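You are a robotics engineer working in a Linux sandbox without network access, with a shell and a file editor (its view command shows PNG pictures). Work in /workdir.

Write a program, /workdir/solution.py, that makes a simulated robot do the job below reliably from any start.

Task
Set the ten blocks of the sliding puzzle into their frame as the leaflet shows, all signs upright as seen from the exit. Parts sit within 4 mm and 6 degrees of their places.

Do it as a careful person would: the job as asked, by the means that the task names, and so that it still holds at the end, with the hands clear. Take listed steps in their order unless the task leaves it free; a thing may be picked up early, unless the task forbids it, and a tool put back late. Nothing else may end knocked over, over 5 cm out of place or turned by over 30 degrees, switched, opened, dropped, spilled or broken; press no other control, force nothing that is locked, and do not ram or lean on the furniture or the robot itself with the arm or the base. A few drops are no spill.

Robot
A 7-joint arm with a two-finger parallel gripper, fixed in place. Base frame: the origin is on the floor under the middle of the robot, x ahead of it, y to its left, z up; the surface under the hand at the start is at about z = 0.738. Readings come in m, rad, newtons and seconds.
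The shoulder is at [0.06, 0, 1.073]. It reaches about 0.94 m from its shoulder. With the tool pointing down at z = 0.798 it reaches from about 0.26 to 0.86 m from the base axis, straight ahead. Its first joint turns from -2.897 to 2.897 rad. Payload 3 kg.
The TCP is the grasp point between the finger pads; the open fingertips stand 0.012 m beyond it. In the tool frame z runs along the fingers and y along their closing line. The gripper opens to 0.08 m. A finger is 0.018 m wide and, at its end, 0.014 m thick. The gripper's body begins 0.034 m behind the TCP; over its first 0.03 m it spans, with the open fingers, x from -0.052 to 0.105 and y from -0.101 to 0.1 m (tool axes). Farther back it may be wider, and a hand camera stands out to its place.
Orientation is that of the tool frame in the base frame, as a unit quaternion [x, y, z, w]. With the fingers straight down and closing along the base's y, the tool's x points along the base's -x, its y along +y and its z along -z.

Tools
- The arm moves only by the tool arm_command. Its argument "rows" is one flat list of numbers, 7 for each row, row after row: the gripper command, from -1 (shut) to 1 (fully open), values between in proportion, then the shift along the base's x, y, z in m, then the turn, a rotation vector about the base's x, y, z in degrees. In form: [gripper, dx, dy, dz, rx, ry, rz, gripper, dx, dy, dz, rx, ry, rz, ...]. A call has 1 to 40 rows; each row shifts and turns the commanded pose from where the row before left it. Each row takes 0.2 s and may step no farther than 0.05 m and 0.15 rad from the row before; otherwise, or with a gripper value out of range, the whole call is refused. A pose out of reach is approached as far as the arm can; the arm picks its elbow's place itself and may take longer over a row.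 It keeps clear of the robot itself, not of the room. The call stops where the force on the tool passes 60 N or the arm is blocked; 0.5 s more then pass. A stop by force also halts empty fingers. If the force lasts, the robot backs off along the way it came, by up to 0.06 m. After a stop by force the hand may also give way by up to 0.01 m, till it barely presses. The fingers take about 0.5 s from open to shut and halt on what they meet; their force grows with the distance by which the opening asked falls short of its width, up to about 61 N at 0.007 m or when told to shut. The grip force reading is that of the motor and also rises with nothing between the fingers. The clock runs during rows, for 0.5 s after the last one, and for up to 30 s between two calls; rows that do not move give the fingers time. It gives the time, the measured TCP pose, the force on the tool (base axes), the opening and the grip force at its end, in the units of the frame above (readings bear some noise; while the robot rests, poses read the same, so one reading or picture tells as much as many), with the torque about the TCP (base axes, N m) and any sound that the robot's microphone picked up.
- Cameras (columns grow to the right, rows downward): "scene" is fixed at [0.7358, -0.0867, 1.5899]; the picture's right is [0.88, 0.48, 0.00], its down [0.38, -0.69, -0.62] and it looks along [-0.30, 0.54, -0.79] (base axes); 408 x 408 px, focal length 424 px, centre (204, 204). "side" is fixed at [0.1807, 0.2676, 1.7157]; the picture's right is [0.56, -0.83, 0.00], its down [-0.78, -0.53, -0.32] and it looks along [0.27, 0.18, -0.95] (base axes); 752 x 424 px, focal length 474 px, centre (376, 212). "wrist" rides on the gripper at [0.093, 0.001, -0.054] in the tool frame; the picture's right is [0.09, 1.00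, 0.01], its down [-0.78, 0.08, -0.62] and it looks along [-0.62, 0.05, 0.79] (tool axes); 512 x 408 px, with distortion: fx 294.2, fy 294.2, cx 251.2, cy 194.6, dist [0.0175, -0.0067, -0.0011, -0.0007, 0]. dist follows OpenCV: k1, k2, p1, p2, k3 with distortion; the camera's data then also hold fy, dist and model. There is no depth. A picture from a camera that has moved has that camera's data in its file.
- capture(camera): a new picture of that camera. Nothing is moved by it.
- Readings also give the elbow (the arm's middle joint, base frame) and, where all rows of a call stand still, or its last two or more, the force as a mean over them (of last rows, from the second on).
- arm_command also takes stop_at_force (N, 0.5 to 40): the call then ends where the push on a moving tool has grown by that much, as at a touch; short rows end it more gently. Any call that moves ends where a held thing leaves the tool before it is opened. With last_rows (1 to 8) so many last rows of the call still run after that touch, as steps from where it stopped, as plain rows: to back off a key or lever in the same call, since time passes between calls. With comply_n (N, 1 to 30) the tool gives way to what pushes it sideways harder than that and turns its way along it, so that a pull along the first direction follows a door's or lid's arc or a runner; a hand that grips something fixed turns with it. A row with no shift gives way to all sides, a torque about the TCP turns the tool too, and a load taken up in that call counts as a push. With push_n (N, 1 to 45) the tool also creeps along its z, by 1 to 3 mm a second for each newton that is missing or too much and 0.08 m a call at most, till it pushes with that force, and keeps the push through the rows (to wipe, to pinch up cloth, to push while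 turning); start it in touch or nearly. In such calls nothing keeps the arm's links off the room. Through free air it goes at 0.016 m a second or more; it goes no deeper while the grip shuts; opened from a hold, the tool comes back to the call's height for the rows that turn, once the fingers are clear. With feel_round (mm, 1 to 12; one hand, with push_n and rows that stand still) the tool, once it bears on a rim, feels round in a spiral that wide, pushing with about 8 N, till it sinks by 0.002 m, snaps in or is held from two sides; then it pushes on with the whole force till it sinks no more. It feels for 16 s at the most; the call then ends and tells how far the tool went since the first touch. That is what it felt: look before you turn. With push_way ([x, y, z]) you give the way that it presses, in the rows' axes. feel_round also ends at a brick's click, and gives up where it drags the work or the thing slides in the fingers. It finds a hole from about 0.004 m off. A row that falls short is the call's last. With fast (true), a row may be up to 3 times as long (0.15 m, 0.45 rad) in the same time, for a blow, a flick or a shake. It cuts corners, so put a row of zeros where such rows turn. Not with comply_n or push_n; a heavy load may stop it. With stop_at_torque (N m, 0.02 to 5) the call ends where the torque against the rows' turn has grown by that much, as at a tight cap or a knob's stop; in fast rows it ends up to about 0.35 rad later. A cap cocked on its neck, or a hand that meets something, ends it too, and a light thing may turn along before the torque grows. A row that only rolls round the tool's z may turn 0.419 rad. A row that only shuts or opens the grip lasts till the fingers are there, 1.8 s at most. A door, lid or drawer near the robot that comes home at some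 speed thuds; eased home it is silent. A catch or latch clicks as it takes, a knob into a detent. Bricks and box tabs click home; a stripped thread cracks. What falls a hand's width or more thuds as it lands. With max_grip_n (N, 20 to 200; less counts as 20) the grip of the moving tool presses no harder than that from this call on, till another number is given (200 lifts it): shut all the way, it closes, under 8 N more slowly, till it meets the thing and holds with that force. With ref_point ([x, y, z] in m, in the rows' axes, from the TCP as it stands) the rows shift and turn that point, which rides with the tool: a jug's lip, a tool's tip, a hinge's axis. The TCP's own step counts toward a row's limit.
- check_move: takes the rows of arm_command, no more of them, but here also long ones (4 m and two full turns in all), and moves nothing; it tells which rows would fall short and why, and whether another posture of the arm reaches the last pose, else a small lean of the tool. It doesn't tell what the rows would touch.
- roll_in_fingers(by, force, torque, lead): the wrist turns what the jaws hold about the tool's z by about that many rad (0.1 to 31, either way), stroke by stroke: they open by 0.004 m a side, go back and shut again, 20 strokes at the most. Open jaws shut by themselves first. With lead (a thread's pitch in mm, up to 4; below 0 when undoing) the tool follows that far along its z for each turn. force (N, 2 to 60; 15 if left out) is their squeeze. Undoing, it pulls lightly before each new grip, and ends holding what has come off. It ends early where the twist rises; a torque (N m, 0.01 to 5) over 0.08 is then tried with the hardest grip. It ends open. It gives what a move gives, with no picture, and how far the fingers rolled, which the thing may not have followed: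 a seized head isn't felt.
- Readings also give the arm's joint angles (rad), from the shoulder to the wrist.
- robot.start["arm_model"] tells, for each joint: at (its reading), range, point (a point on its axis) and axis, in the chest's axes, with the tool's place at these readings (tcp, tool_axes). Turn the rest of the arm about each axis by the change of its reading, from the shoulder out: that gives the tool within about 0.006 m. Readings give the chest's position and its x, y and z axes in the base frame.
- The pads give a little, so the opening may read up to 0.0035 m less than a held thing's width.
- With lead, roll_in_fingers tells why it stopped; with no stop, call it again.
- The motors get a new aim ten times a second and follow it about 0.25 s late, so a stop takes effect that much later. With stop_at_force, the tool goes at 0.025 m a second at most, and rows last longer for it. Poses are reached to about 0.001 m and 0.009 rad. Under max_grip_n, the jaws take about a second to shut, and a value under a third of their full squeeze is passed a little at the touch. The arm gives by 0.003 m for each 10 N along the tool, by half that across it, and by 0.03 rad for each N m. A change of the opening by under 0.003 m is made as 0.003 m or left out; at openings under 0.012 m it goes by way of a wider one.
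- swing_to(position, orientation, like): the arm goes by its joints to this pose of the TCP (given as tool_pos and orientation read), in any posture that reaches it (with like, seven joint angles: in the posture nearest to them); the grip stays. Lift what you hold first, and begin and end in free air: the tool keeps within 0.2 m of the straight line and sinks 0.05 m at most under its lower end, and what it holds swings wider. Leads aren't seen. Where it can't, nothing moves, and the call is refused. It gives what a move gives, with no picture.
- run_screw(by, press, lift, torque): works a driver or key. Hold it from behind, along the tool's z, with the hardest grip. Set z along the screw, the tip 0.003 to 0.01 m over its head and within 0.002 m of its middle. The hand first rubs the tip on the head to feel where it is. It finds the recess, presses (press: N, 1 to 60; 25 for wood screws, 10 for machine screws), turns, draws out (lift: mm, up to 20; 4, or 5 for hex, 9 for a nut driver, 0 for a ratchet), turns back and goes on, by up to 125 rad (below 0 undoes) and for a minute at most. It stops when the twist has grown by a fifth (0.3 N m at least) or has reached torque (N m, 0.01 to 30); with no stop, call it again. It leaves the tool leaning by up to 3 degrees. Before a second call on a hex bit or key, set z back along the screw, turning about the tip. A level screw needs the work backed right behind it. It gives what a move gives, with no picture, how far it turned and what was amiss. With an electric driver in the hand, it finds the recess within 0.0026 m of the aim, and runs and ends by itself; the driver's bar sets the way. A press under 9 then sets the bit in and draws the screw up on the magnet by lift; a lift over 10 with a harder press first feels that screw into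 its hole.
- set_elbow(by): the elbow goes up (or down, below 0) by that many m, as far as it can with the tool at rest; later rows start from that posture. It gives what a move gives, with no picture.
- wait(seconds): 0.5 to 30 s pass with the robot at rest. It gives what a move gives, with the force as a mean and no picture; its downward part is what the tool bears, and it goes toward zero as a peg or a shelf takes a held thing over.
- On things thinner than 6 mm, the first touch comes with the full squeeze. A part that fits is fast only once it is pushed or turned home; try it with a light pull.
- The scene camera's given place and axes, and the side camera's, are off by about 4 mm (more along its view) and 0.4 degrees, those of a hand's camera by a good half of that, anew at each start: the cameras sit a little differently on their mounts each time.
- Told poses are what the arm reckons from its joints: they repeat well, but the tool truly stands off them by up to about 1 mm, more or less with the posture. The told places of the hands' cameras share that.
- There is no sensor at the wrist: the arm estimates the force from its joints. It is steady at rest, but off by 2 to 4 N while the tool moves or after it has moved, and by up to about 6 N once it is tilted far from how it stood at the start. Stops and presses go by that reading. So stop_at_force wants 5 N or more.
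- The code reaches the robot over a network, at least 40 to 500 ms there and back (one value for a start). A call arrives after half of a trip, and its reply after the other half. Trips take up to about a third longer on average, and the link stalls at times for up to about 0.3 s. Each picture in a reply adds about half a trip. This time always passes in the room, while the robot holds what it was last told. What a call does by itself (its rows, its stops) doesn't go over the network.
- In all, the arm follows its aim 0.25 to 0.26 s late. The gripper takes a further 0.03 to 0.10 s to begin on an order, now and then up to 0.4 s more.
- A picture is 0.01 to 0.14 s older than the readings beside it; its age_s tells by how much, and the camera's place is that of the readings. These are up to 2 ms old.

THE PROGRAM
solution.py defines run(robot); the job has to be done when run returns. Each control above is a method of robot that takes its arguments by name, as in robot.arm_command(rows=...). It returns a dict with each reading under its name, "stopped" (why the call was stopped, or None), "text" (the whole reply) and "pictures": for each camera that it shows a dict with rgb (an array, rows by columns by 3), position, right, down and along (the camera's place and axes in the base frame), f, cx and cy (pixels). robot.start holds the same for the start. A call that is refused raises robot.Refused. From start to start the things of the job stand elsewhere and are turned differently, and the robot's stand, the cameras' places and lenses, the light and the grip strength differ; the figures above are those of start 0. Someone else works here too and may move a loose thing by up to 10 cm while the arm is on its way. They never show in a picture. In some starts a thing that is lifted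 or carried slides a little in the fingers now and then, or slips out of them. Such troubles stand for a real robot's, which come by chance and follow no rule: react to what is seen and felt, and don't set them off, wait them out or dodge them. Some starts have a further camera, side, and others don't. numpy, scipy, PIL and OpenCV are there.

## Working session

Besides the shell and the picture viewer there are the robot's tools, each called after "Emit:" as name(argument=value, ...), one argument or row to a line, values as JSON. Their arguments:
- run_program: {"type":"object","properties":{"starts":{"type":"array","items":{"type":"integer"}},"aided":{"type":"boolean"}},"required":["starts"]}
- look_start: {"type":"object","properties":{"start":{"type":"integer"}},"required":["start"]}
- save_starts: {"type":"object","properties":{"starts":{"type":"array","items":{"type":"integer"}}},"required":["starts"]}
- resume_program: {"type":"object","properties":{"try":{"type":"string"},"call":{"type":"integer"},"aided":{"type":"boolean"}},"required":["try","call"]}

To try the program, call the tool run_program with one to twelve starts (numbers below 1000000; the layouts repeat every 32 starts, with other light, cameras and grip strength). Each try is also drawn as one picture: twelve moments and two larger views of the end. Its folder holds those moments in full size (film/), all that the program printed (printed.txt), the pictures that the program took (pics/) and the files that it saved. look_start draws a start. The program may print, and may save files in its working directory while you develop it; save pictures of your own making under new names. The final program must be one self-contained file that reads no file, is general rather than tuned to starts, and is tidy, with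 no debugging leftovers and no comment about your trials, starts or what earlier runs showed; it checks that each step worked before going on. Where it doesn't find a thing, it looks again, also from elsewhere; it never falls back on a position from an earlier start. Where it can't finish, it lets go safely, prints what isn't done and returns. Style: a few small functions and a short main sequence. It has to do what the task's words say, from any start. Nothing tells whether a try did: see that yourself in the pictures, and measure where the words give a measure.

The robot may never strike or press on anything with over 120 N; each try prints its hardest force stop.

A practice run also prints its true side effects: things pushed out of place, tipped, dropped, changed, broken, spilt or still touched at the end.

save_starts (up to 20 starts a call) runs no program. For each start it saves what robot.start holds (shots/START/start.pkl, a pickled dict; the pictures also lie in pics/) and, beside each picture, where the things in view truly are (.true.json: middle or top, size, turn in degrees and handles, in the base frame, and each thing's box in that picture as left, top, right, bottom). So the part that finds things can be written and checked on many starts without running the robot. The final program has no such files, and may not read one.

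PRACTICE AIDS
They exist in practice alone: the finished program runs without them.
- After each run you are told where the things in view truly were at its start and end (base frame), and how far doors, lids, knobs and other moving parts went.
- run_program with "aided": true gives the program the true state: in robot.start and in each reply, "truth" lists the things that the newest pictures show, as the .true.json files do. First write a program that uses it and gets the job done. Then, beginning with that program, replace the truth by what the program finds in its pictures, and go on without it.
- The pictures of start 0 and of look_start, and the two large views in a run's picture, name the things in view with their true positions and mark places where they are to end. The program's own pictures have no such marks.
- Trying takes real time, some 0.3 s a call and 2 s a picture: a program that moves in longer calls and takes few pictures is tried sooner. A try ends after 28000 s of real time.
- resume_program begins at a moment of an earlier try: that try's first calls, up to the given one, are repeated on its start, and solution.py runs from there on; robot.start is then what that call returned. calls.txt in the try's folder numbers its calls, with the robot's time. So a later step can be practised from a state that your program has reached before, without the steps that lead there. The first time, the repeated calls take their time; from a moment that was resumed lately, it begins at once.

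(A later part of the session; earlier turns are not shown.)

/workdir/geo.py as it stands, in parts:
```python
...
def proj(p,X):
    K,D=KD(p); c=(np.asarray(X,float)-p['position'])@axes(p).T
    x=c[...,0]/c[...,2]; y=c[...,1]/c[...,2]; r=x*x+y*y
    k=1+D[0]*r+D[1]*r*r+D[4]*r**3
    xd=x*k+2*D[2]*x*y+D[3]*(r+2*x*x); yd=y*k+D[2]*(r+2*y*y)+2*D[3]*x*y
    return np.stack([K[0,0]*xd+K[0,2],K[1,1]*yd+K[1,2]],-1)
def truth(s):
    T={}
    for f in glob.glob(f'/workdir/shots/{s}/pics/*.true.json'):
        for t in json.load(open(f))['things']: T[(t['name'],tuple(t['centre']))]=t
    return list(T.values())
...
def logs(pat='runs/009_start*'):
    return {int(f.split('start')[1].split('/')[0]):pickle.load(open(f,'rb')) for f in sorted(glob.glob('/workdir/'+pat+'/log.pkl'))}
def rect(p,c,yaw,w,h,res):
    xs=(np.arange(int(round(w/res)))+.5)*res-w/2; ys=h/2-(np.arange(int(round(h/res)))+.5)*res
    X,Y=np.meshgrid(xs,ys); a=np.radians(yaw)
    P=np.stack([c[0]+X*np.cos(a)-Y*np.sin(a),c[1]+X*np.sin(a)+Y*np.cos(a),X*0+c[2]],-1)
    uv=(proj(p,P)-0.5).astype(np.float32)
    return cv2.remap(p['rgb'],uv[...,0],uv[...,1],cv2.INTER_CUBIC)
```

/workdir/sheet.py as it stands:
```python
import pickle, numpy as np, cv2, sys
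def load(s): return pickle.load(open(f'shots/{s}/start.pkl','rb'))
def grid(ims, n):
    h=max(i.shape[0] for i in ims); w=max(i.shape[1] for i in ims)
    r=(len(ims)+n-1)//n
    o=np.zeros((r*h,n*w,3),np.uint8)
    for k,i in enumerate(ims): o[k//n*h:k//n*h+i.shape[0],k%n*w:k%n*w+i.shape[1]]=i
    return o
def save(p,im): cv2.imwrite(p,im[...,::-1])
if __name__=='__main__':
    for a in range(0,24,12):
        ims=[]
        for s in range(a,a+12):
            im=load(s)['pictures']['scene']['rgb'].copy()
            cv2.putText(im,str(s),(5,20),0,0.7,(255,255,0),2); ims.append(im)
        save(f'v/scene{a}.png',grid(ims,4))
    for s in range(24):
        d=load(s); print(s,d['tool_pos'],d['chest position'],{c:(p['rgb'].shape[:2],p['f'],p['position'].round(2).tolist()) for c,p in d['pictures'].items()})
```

View /workdir/v/a.png

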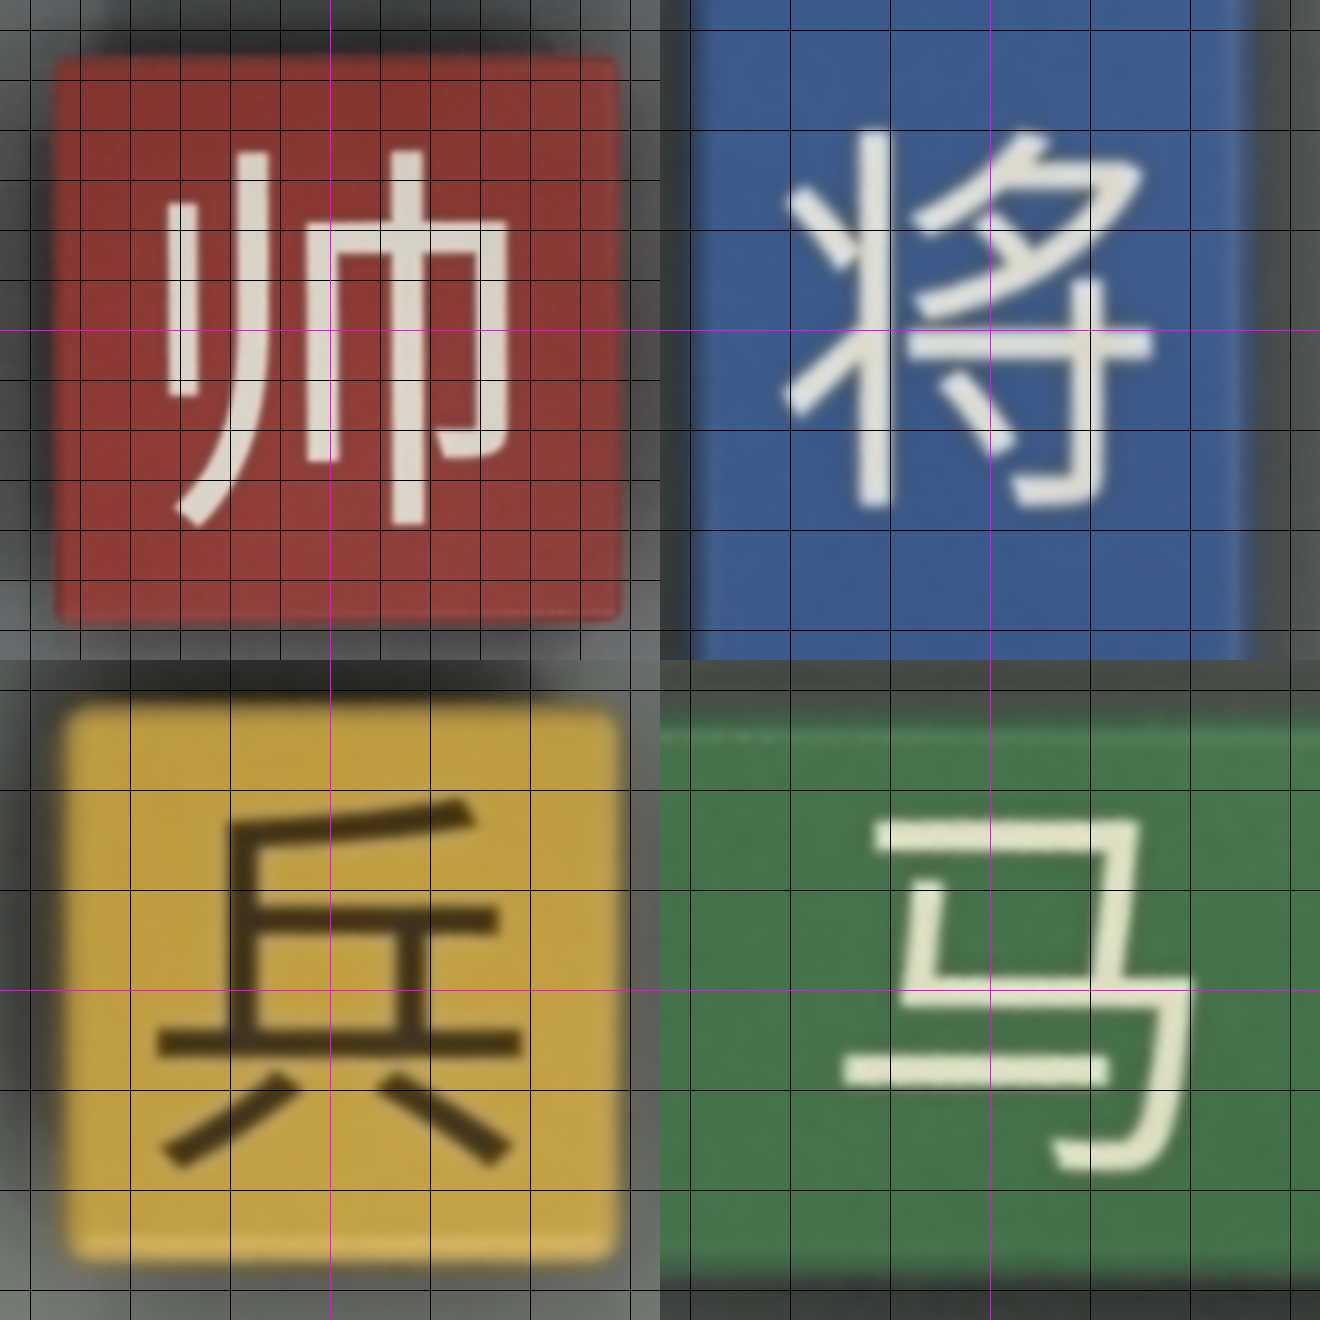

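```bash
cd /workdir && rm v/a.png; python3 - <<'EOF'
from sheet import *; from geo import *
from scipy.optimize import linprog
rows=[]
for s in range(24):
    T=truth(s); g=lambda n:[t for t in T if n in t['name']][0]['size']
    rows.append([g('frame')[1],g('frame')[0],g('frame')[2],g('red')[0],g('yellow')[0],g('red')[2]])
rows=np.array(rows)*1000; A=[];b=[]
for i,r in enumerate(rows):
    for j,v in enumerate(r):
        a=np.zeros(30);a[j]=1;a[6+i]=1;A+= [a,-a]; b+=[np.log(v+.5),-np.log(v-.5)]
for j in list(range(1,7)):
    c=np.zeros(30);c[j]=1
    print(j,[round(float(np.exp(linprog(sg*c,A,b,[np.eye(30)[0]],[np.log(170)],bounds=(None,None)).x[j])),3) for sg in(1,-1)])
L=logs(); log,mv,st=L[10]
F=[t for t in st['truth'] if 'frame' in t['name']][0]; sc=1.064
ims=[np.clip(rect(log[i][1],[*F['centre'][:2],F['foot_top_z'][1]],F['yaw'],.16*sc,.19*sc,.00025*sc)*1.5,0,255).astype(np.uint8) for i in (4,7)]
top=np.hstack(ims)
big=lambda im:cv2.resize(np.clip(im*1.3,0,255).astype(np.uint8),(640,510),interpolation=cv2.INTER_CUBIC)
save('v/a.png',np.vstack([top,np.hstack([big(L[6][0][3][1]['rgb']),big(L[7][0][3][1]['rgb'])])]))
for p,R,n,q,tp in mv: print(q, np.round((tp-p)*1000,1), round(np.degrees(np.arctan2(-R[1,0],-R[0,0])-np.arctan2(p[1],p[0]-.06))))
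EOF
```

```text
1 [140.803, 141.064]
2 [17.92, 18.085]
3 [57.25, 57.603]
4 [28.256, 28.411]
5 [19.982, 20.096]
6 [0.997, 1.003]
[1.096, -0.003, -0.278, 2.009, -0.003, 1.14, -0.031] [ 1.1 -0.5  0.9] 2
[1.152, 0.213, -0.353, 1.829, 0.056, 1.424, -0.07] [ 0.3 -0.4  1. ] 2
[1.218, 0.295, -0.166, 1.684, 0.005, 1.241, -0.494] [-0.1 -0.   0.4] 28
[1.025, 0.276, -0.492, 1.745, 0.175, 1.239, 0.33] [-0.1 -1.4  0.8] -25
[1.047, 0.768, -0.274, 1.255, 0.178, 1.403, -0.108] [ 0.4 -0.   1.3] 1
[1.054, 0.616, -0.143, 1.597, -0.086, 1.018, -1.031] [-0.4  0.   1.1] 64
[1.08, 0.595, -0.246, 1.737, 0.188, 0.833, -0.129] [0.  0.1 0.7] 1
[1.152, 0.592, -0.407, 1.688, 0.449, 1.019, 0.89] [0.3 1.2 0.4] -68
[1.421, 0.422, -0.613, 2.025, 0.682, 0.668, 1.92] [0.8 0.3 1.1] -139
[1.182, 0.255, -0.454, 1.95, 0.243, 1.265, 0.286] [0.1 0.1 1. ] -27
[0.738, 1.349, -0.302, 0.438, 0.276, 1.805, -0.056] [-3.5 -0.8  3.3] 1
[0.787, 0.759, -0.283, 1.55, 0.469, 1.056, 0.675] [-4.  -0.7  3.4] -56
[0.937, 0.599, -0.14, 1.785, 0.079, 1.197, -0.059] [-4.6 -1.1  3.6] 1
[0.923, 0.382, -0.227, 2.19, 0.429, 0.777, 0.606] [-4.  -0.8  3.6] -55
[0.817, 0.637, -0.192, 1.724, 0.112, 1.227, -0.079] [-3.7 -0.8  3.8] 1
[0.845, 0.419, -0.312, 2.142, 0.476, 0.813, 0.576] [-4.1 -0.5  3.9] -55
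[1.035, -0.182, -0.185, 2.59, -0.077, 0.377, 0.061] [-4.6 -0.5  3.5] 0
```

View /workdir/v/a.png

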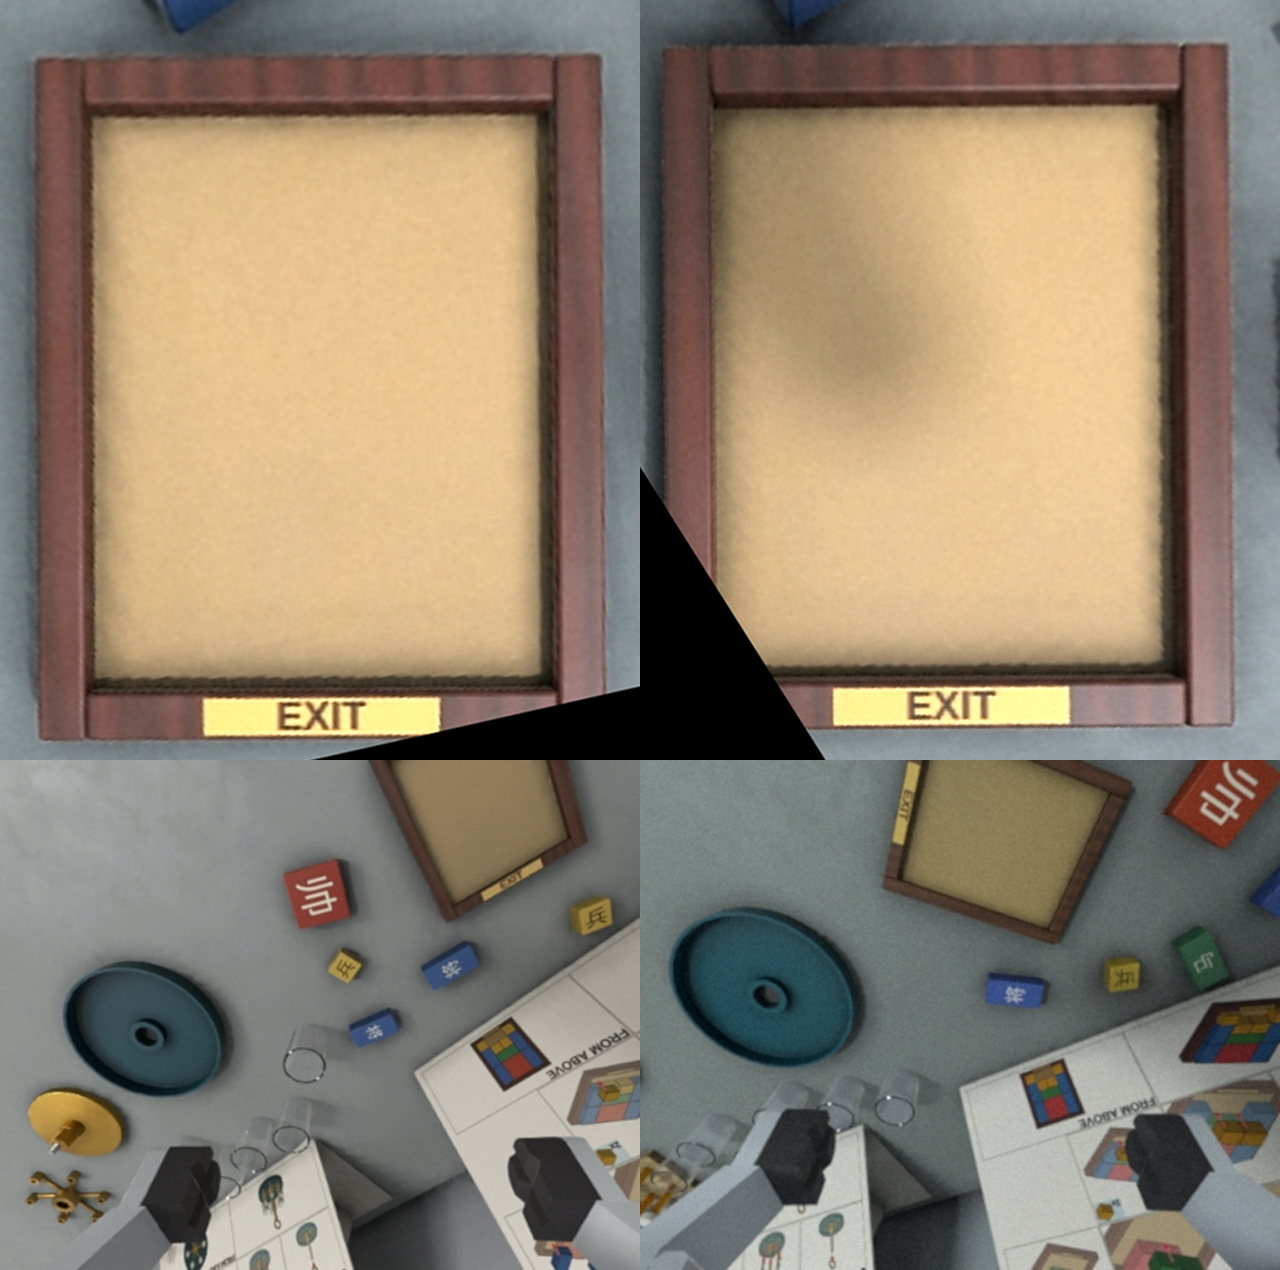

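```bash
cd /workdir && python3 - <<'EOF'
from sheet import *; from geo import *
import os
R={}
def wb(rgb):
    f=cv2.blur(rgb.astype(np.float32),(5,5)).reshape(-1,3); mx=f.max(1); m=((mx-f.min(1))<0.3*mx)&(mx>40)
    c=np.median(f[m]/f[m].mean(1,keepdims=True),0); return 1/c, np.median(f[m].mean(1))
def add(p,T,cam,s):
    g,lv=wb(p['rgb']); im=cv2.GaussianBlur(p['rgb'].astype(np.float32),(0,0),0.6)*g
    for t in T:
        n=t['name']; a=np.radians(t.get('yaw',0)); 
        if 'size' not in t or 'foot_top_z' not in t: continue
        w,l,h=t['size']; z0,z1=t['foot_top_z']
        def smp(k,pts):
            pts=np.array(pts,float); P=np.c_[t['centre'][0]+pts[:,0]*np.cos(a)-pts[:,1]*np.sin(a),t['centre'][1]+pts[:,0]*np.sin(a)+pts[:,1]*np.cos(a),pts[:,2]]
            uv=proj(p,P).astype(int)
            if uv.min()<0 or uv[:,0].max()>=im.shape[1] or uv[:,1].max()>=(250 if cam=='wrist' else im.shape[0]): return
            c=im[uv[:,1],uv[:,0]]; ch=(c.max(1)-c.min(1))/(c.max(1)+20); c=np.median(c[ch>=np.median(ch)] if k!='wood' else c[c.sum(1)<=np.median(c.sum(1))],0)
            hsv=cv2.cvtColor(c.astype(np.float32)[None,None],cv2.COLOR_RGB2HSV)[0,0]
            R.setdefault((k,cam=='wrist'),[]).append([(hsv[0]+60)%360-60,hsv[1],hsv[2],hsv[2]/lv])
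        G=[(x,y) for x in np.linspace(-.4,.4,7) for y in np.linspace(-.4,.4,7)]
        if 'block' in n: smp(n.split()[1],[(x*w,y*l,z1) for x,y in G])
        if 'frame' in n: smp('floor',[(x*w*.7,y*l*.7,z0+.01) for x,y in G]); smp('wood',[(sx*w*.457,y*l,z1) for sx in(-1,1) for y in np.linspace(-.4,.4,12)]+[(x*w,.465*l,z1) for x in np.linspace(-.4,.4,12)])
        if 'dish' in n: smp('dish',[(x*w*.7,y*l*.7,z0+.005) for x,y in G])
for s in sorted(map(int,os.listdir('shots'))):
    d=load(s)
    for cam,p in d['pictures'].items(): add(p,json.load(open(f'shots/{s}/pics/000_{cam}.true.json'))['things'],cam,s)
for s,(log,mv,st) in logs().items():
    for tag,p,T,o in log[:4]: add(p,T,'wrist',s)
np.set_printoptions(suppress=True,linewidth=200)
for k in sorted(R):
    a=np.array(R[k]); q=np.percentile(a,[1,5,50,95,99],axis=0).T
    print(k,len(a),'h',q[0].round(0),'s',q[1].round(2),'v',q[2].round(0),'rel',q[3].round(2))
EOF
```

```text
('blue', False) 512 h [209. 211. 217. 224. 226.] s [0.29 0.5  0.58 0.66 0.7 ] v [ 62.  69.  90. 119. 129.] rel [0.69 0.77 0.97 1.21 1.31]
('blue', True) 123 h [210. 212. 218. 226. 227.] s [0.48 0.51 0.57 0.64 0.67] v [ 68.  74.  98. 137. 140.] rel [0.76 0.8  1.11 1.34 1.4 ]
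('dish', False) 26 h [ 31. 180. 191. 200. 202.] s [0.1  0.37 0.52 0.59 0.65] v [42. 44. 60. 75. 83.] rel [0.52 0.56 0.62 0.77 0.96]
('dish', True) 10 h [190. 190. 194. 200. 201.] s [0.39 0.41 0.55 0.57 0.58] v [49. 51. 64. 79. 86.] rel [0.53 0.54 0.59 0.8  0.82]
('floor', False) 128 h [28. 29. 34. 38. 40.] s [0.39 0.4  0.46 0.54 0.58] v [ 67.  81. 110. 138. 145.] rel [0.77 0.9  1.19 1.37 1.48]
('floor', True) 33 h [26. 27. 34. 37. 38.] s [0.37 0.38 0.45 0.51 0.53] v [ 92.  93. 114. 165. 173.] rel [0.94 1.04 1.27 1.64 1.65]
('green', False) 128 h [119. 120. 130. 143. 145.] s [0.27 0.33 0.41 0.49 0.53] v [ 44.  52.  69.  96. 102.] rel [0.45 0.58 0.75 0.92 1.06]
('green', True) 26 h [120. 122. 134. 145. 145.] s [0.31 0.33 0.39 0.44 0.45] v [ 50.  53.  74. 101. 106.] rel [0.57 0.6  0.81 1.02 1.07]
('red', False) 128 h [-10.  -8.   3.  14.  28.] s [0.05 0.54 0.67 0.8  0.83] v [ 56.  70.  97. 129. 141.] rel [0.56 0.8  1.03 1.28 1.39]
('red', True) 24 h [-10.  -9.   1.  12.  12.] s [0.59 0.59 0.65 0.75 0.78] v [ 84.  85. 105. 143. 154.] rel [0.8  0.85 1.12 1.46 1.53]
('wood', False) 128 h [ 7.  8. 17. 28. 44.] s [0.14 0.27 0.47 0.64 0.66] v [30. 37. 51. 69. 86.] rel [0.34 0.4  0.54 0.69 0.78]
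('wood', True) 18 h [ 2.  5. 15. 21. 23.] s [0.36 0.37 0.46 0.53 0.56] v [45. 45. 59. 87. 89.] rel [0.5  0.56 0.61 0.82 0.83]
('yellow', False) 512 h [32. 35. 40. 46. 48.] s [0.16 0.56 0.69 0.82 0.88] v [ 72.  84. 113. 149. 160.] rel [0.8  0.9  1.21 1.5  1.6 ]
('yellow', True) 140 h [34. 35. 40. 46. 47.] s [0.57 0.58 0.69 0.8  0.85] v [ 77.  92. 129. 183. 202.] rel [0.95 1.07 1.41 1.85 1.99]
```

```bash
cd /workdir && rm v/a.png; cat > fitglyph.py <<'EOF'
from sheet import *; from geo import *
from scipy.optimize import least_squares
init={'red':(10,0,0,[[(183,215),(183,383)],[(253,165),(253,350),(235,450),(194,510)],[(322,449),(322,237),(491,237),(491,436),(452,443)],[(407,163),(408,512)]]),
'blue':(20,660,0,[[(875,143),(875,495)],[(804,203),(843,250)],[(800,398),(865,342)],[(1032,146),(928,220)],[(1010,176),(1126,176),(1050,260),(932,304)],[(992,226),(1025,258)],[(920,343),(1140,343)],[(1087,291),(1087,486),(1028,491)],[(957,387),(998,440)]]),
'yellow':(20,0,660,[[(460,814),(243,834),(243,1040)],[(250,920),(486,920)],[(410,925),(410,1040)],[(170,1043),(510,1043)],[(283,1088),(180,1152)],[(395,1088),(495,1149)]]),
'green':(20,660,660,[[(887,836),(1124,836),(1106,985)],[(929,893),(916,992),(1178,992),(1165,1115),(1140,1154),(1068,1154)],[(856,1070),(1097,1070)]])}
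res={};out=[]
for k,(pp,ox,oy,S) in init.items():
    S=[np.array([((x-ox-330)/pp,-(y-oy-330)/pp) for x,y in s]) for s in S]; n=np.cumsum([len(s) for s in S])[:-1]
    im=np.load(f'v/mean_{k}.npy').mean(-1); r,st=(230,4) if k=='red' else (115,2)
    cx,cy=(338,338) if k=='red' else (330+int(10*np.concatenate(S)[:,0].mean()*.5),330)
    yy,xx=np.mgrid[cy-r:cy+r:st,cx-r:cx+r:st]; I=im[yy,xx].ravel(); P=np.c_[(xx.ravel()+.5-330)/10,-(yy.ravel()+.5-330)/10]
    def rend(v):
        d=np.full(len(P),99.)
        for s in np.split(v[1:].reshape(-1,2),n):
            for a,b in zip(s,s[1:]):
                t=np.clip((P-a)@(b-a)/((b-a)@(b-a)),0,1); d=np.minimum(d,np.linalg.norm(P-a-t[:,None]*(b-a),axis=1))
        return 1/(1+np.exp(np.clip((d-v[0]/2)/0.15,-30,30)))
    v0=np.r_[3.1 if k=='red' else 1.5,np.concatenate(S).ravel()]
    def f(v):
        A=np.c_[rend(v),np.ones(len(P)),P]; c=np.linalg.lstsq(A,I,rcond=None)[0]; return np.r_[(A@c-I)/abs(c[0]),(v-v0)*1.0]
    o=least_squares(f,v0); v=o.x; m=rend(v)>.5; c=(P[m].min(0)+P[m].max(0))/2
    res[k]=(v[0],[s-c for s in np.split(v[1:].reshape(-1,2),n)]); print(k,v[0],c,np.std(o.fun))
pickle.dump(res,open('glyphs.pkl','wb'))
L=logs(); ims=[]
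for s in (0,6,7,10):
    log,mv,st=L[s]; t=[t for l in log for t in l[2] if t['name']=='leaflet'][0]; a=np.radians(t['yaw']); u=np.array([np.cos(a),np.sin(a),0]); nn=np.array([-u[1],u[0],0]); w,d,h=t['size']; sc=w/0.41
    o=np.array([*t['centre'][:2],t['foot_top_z'][0]])-nn*d/2
    for p in (st['pictures']['scene'],log[-1][1]):
        up=nn*np.sin(np.radians(32))+[0,0,np.cos(np.radians(32))]
        X,Y=np.meshgrid(np.arange(-230,230),np.arange(330,-20,-1)); P=o+(X[...,None]*u+Y[...,None]*up)*.001*sc
        uv=(proj(p,P)-.5).astype(np.float32); ims.append(np.clip(cv2.remap(p['rgb'],uv[...,0],uv[...,1],1)*1.3,0,255).astype(np.uint8))
save('v/a.png',grid(ims[:6],2))
EOF
python3 fitglyph.py
```

```text
red 3.1197309909444133 [ 0.65 -0.85] 0.04085723317319861
blue 1.4556924873178767 [-1.05  0.55] 0.042763177304553264
yellow 1.3638391050557277 [0.45 0.25] 0.03452650258586594
green 1.5064325255702071 [ 1.35 -0.25] 0.02368841335433756
```

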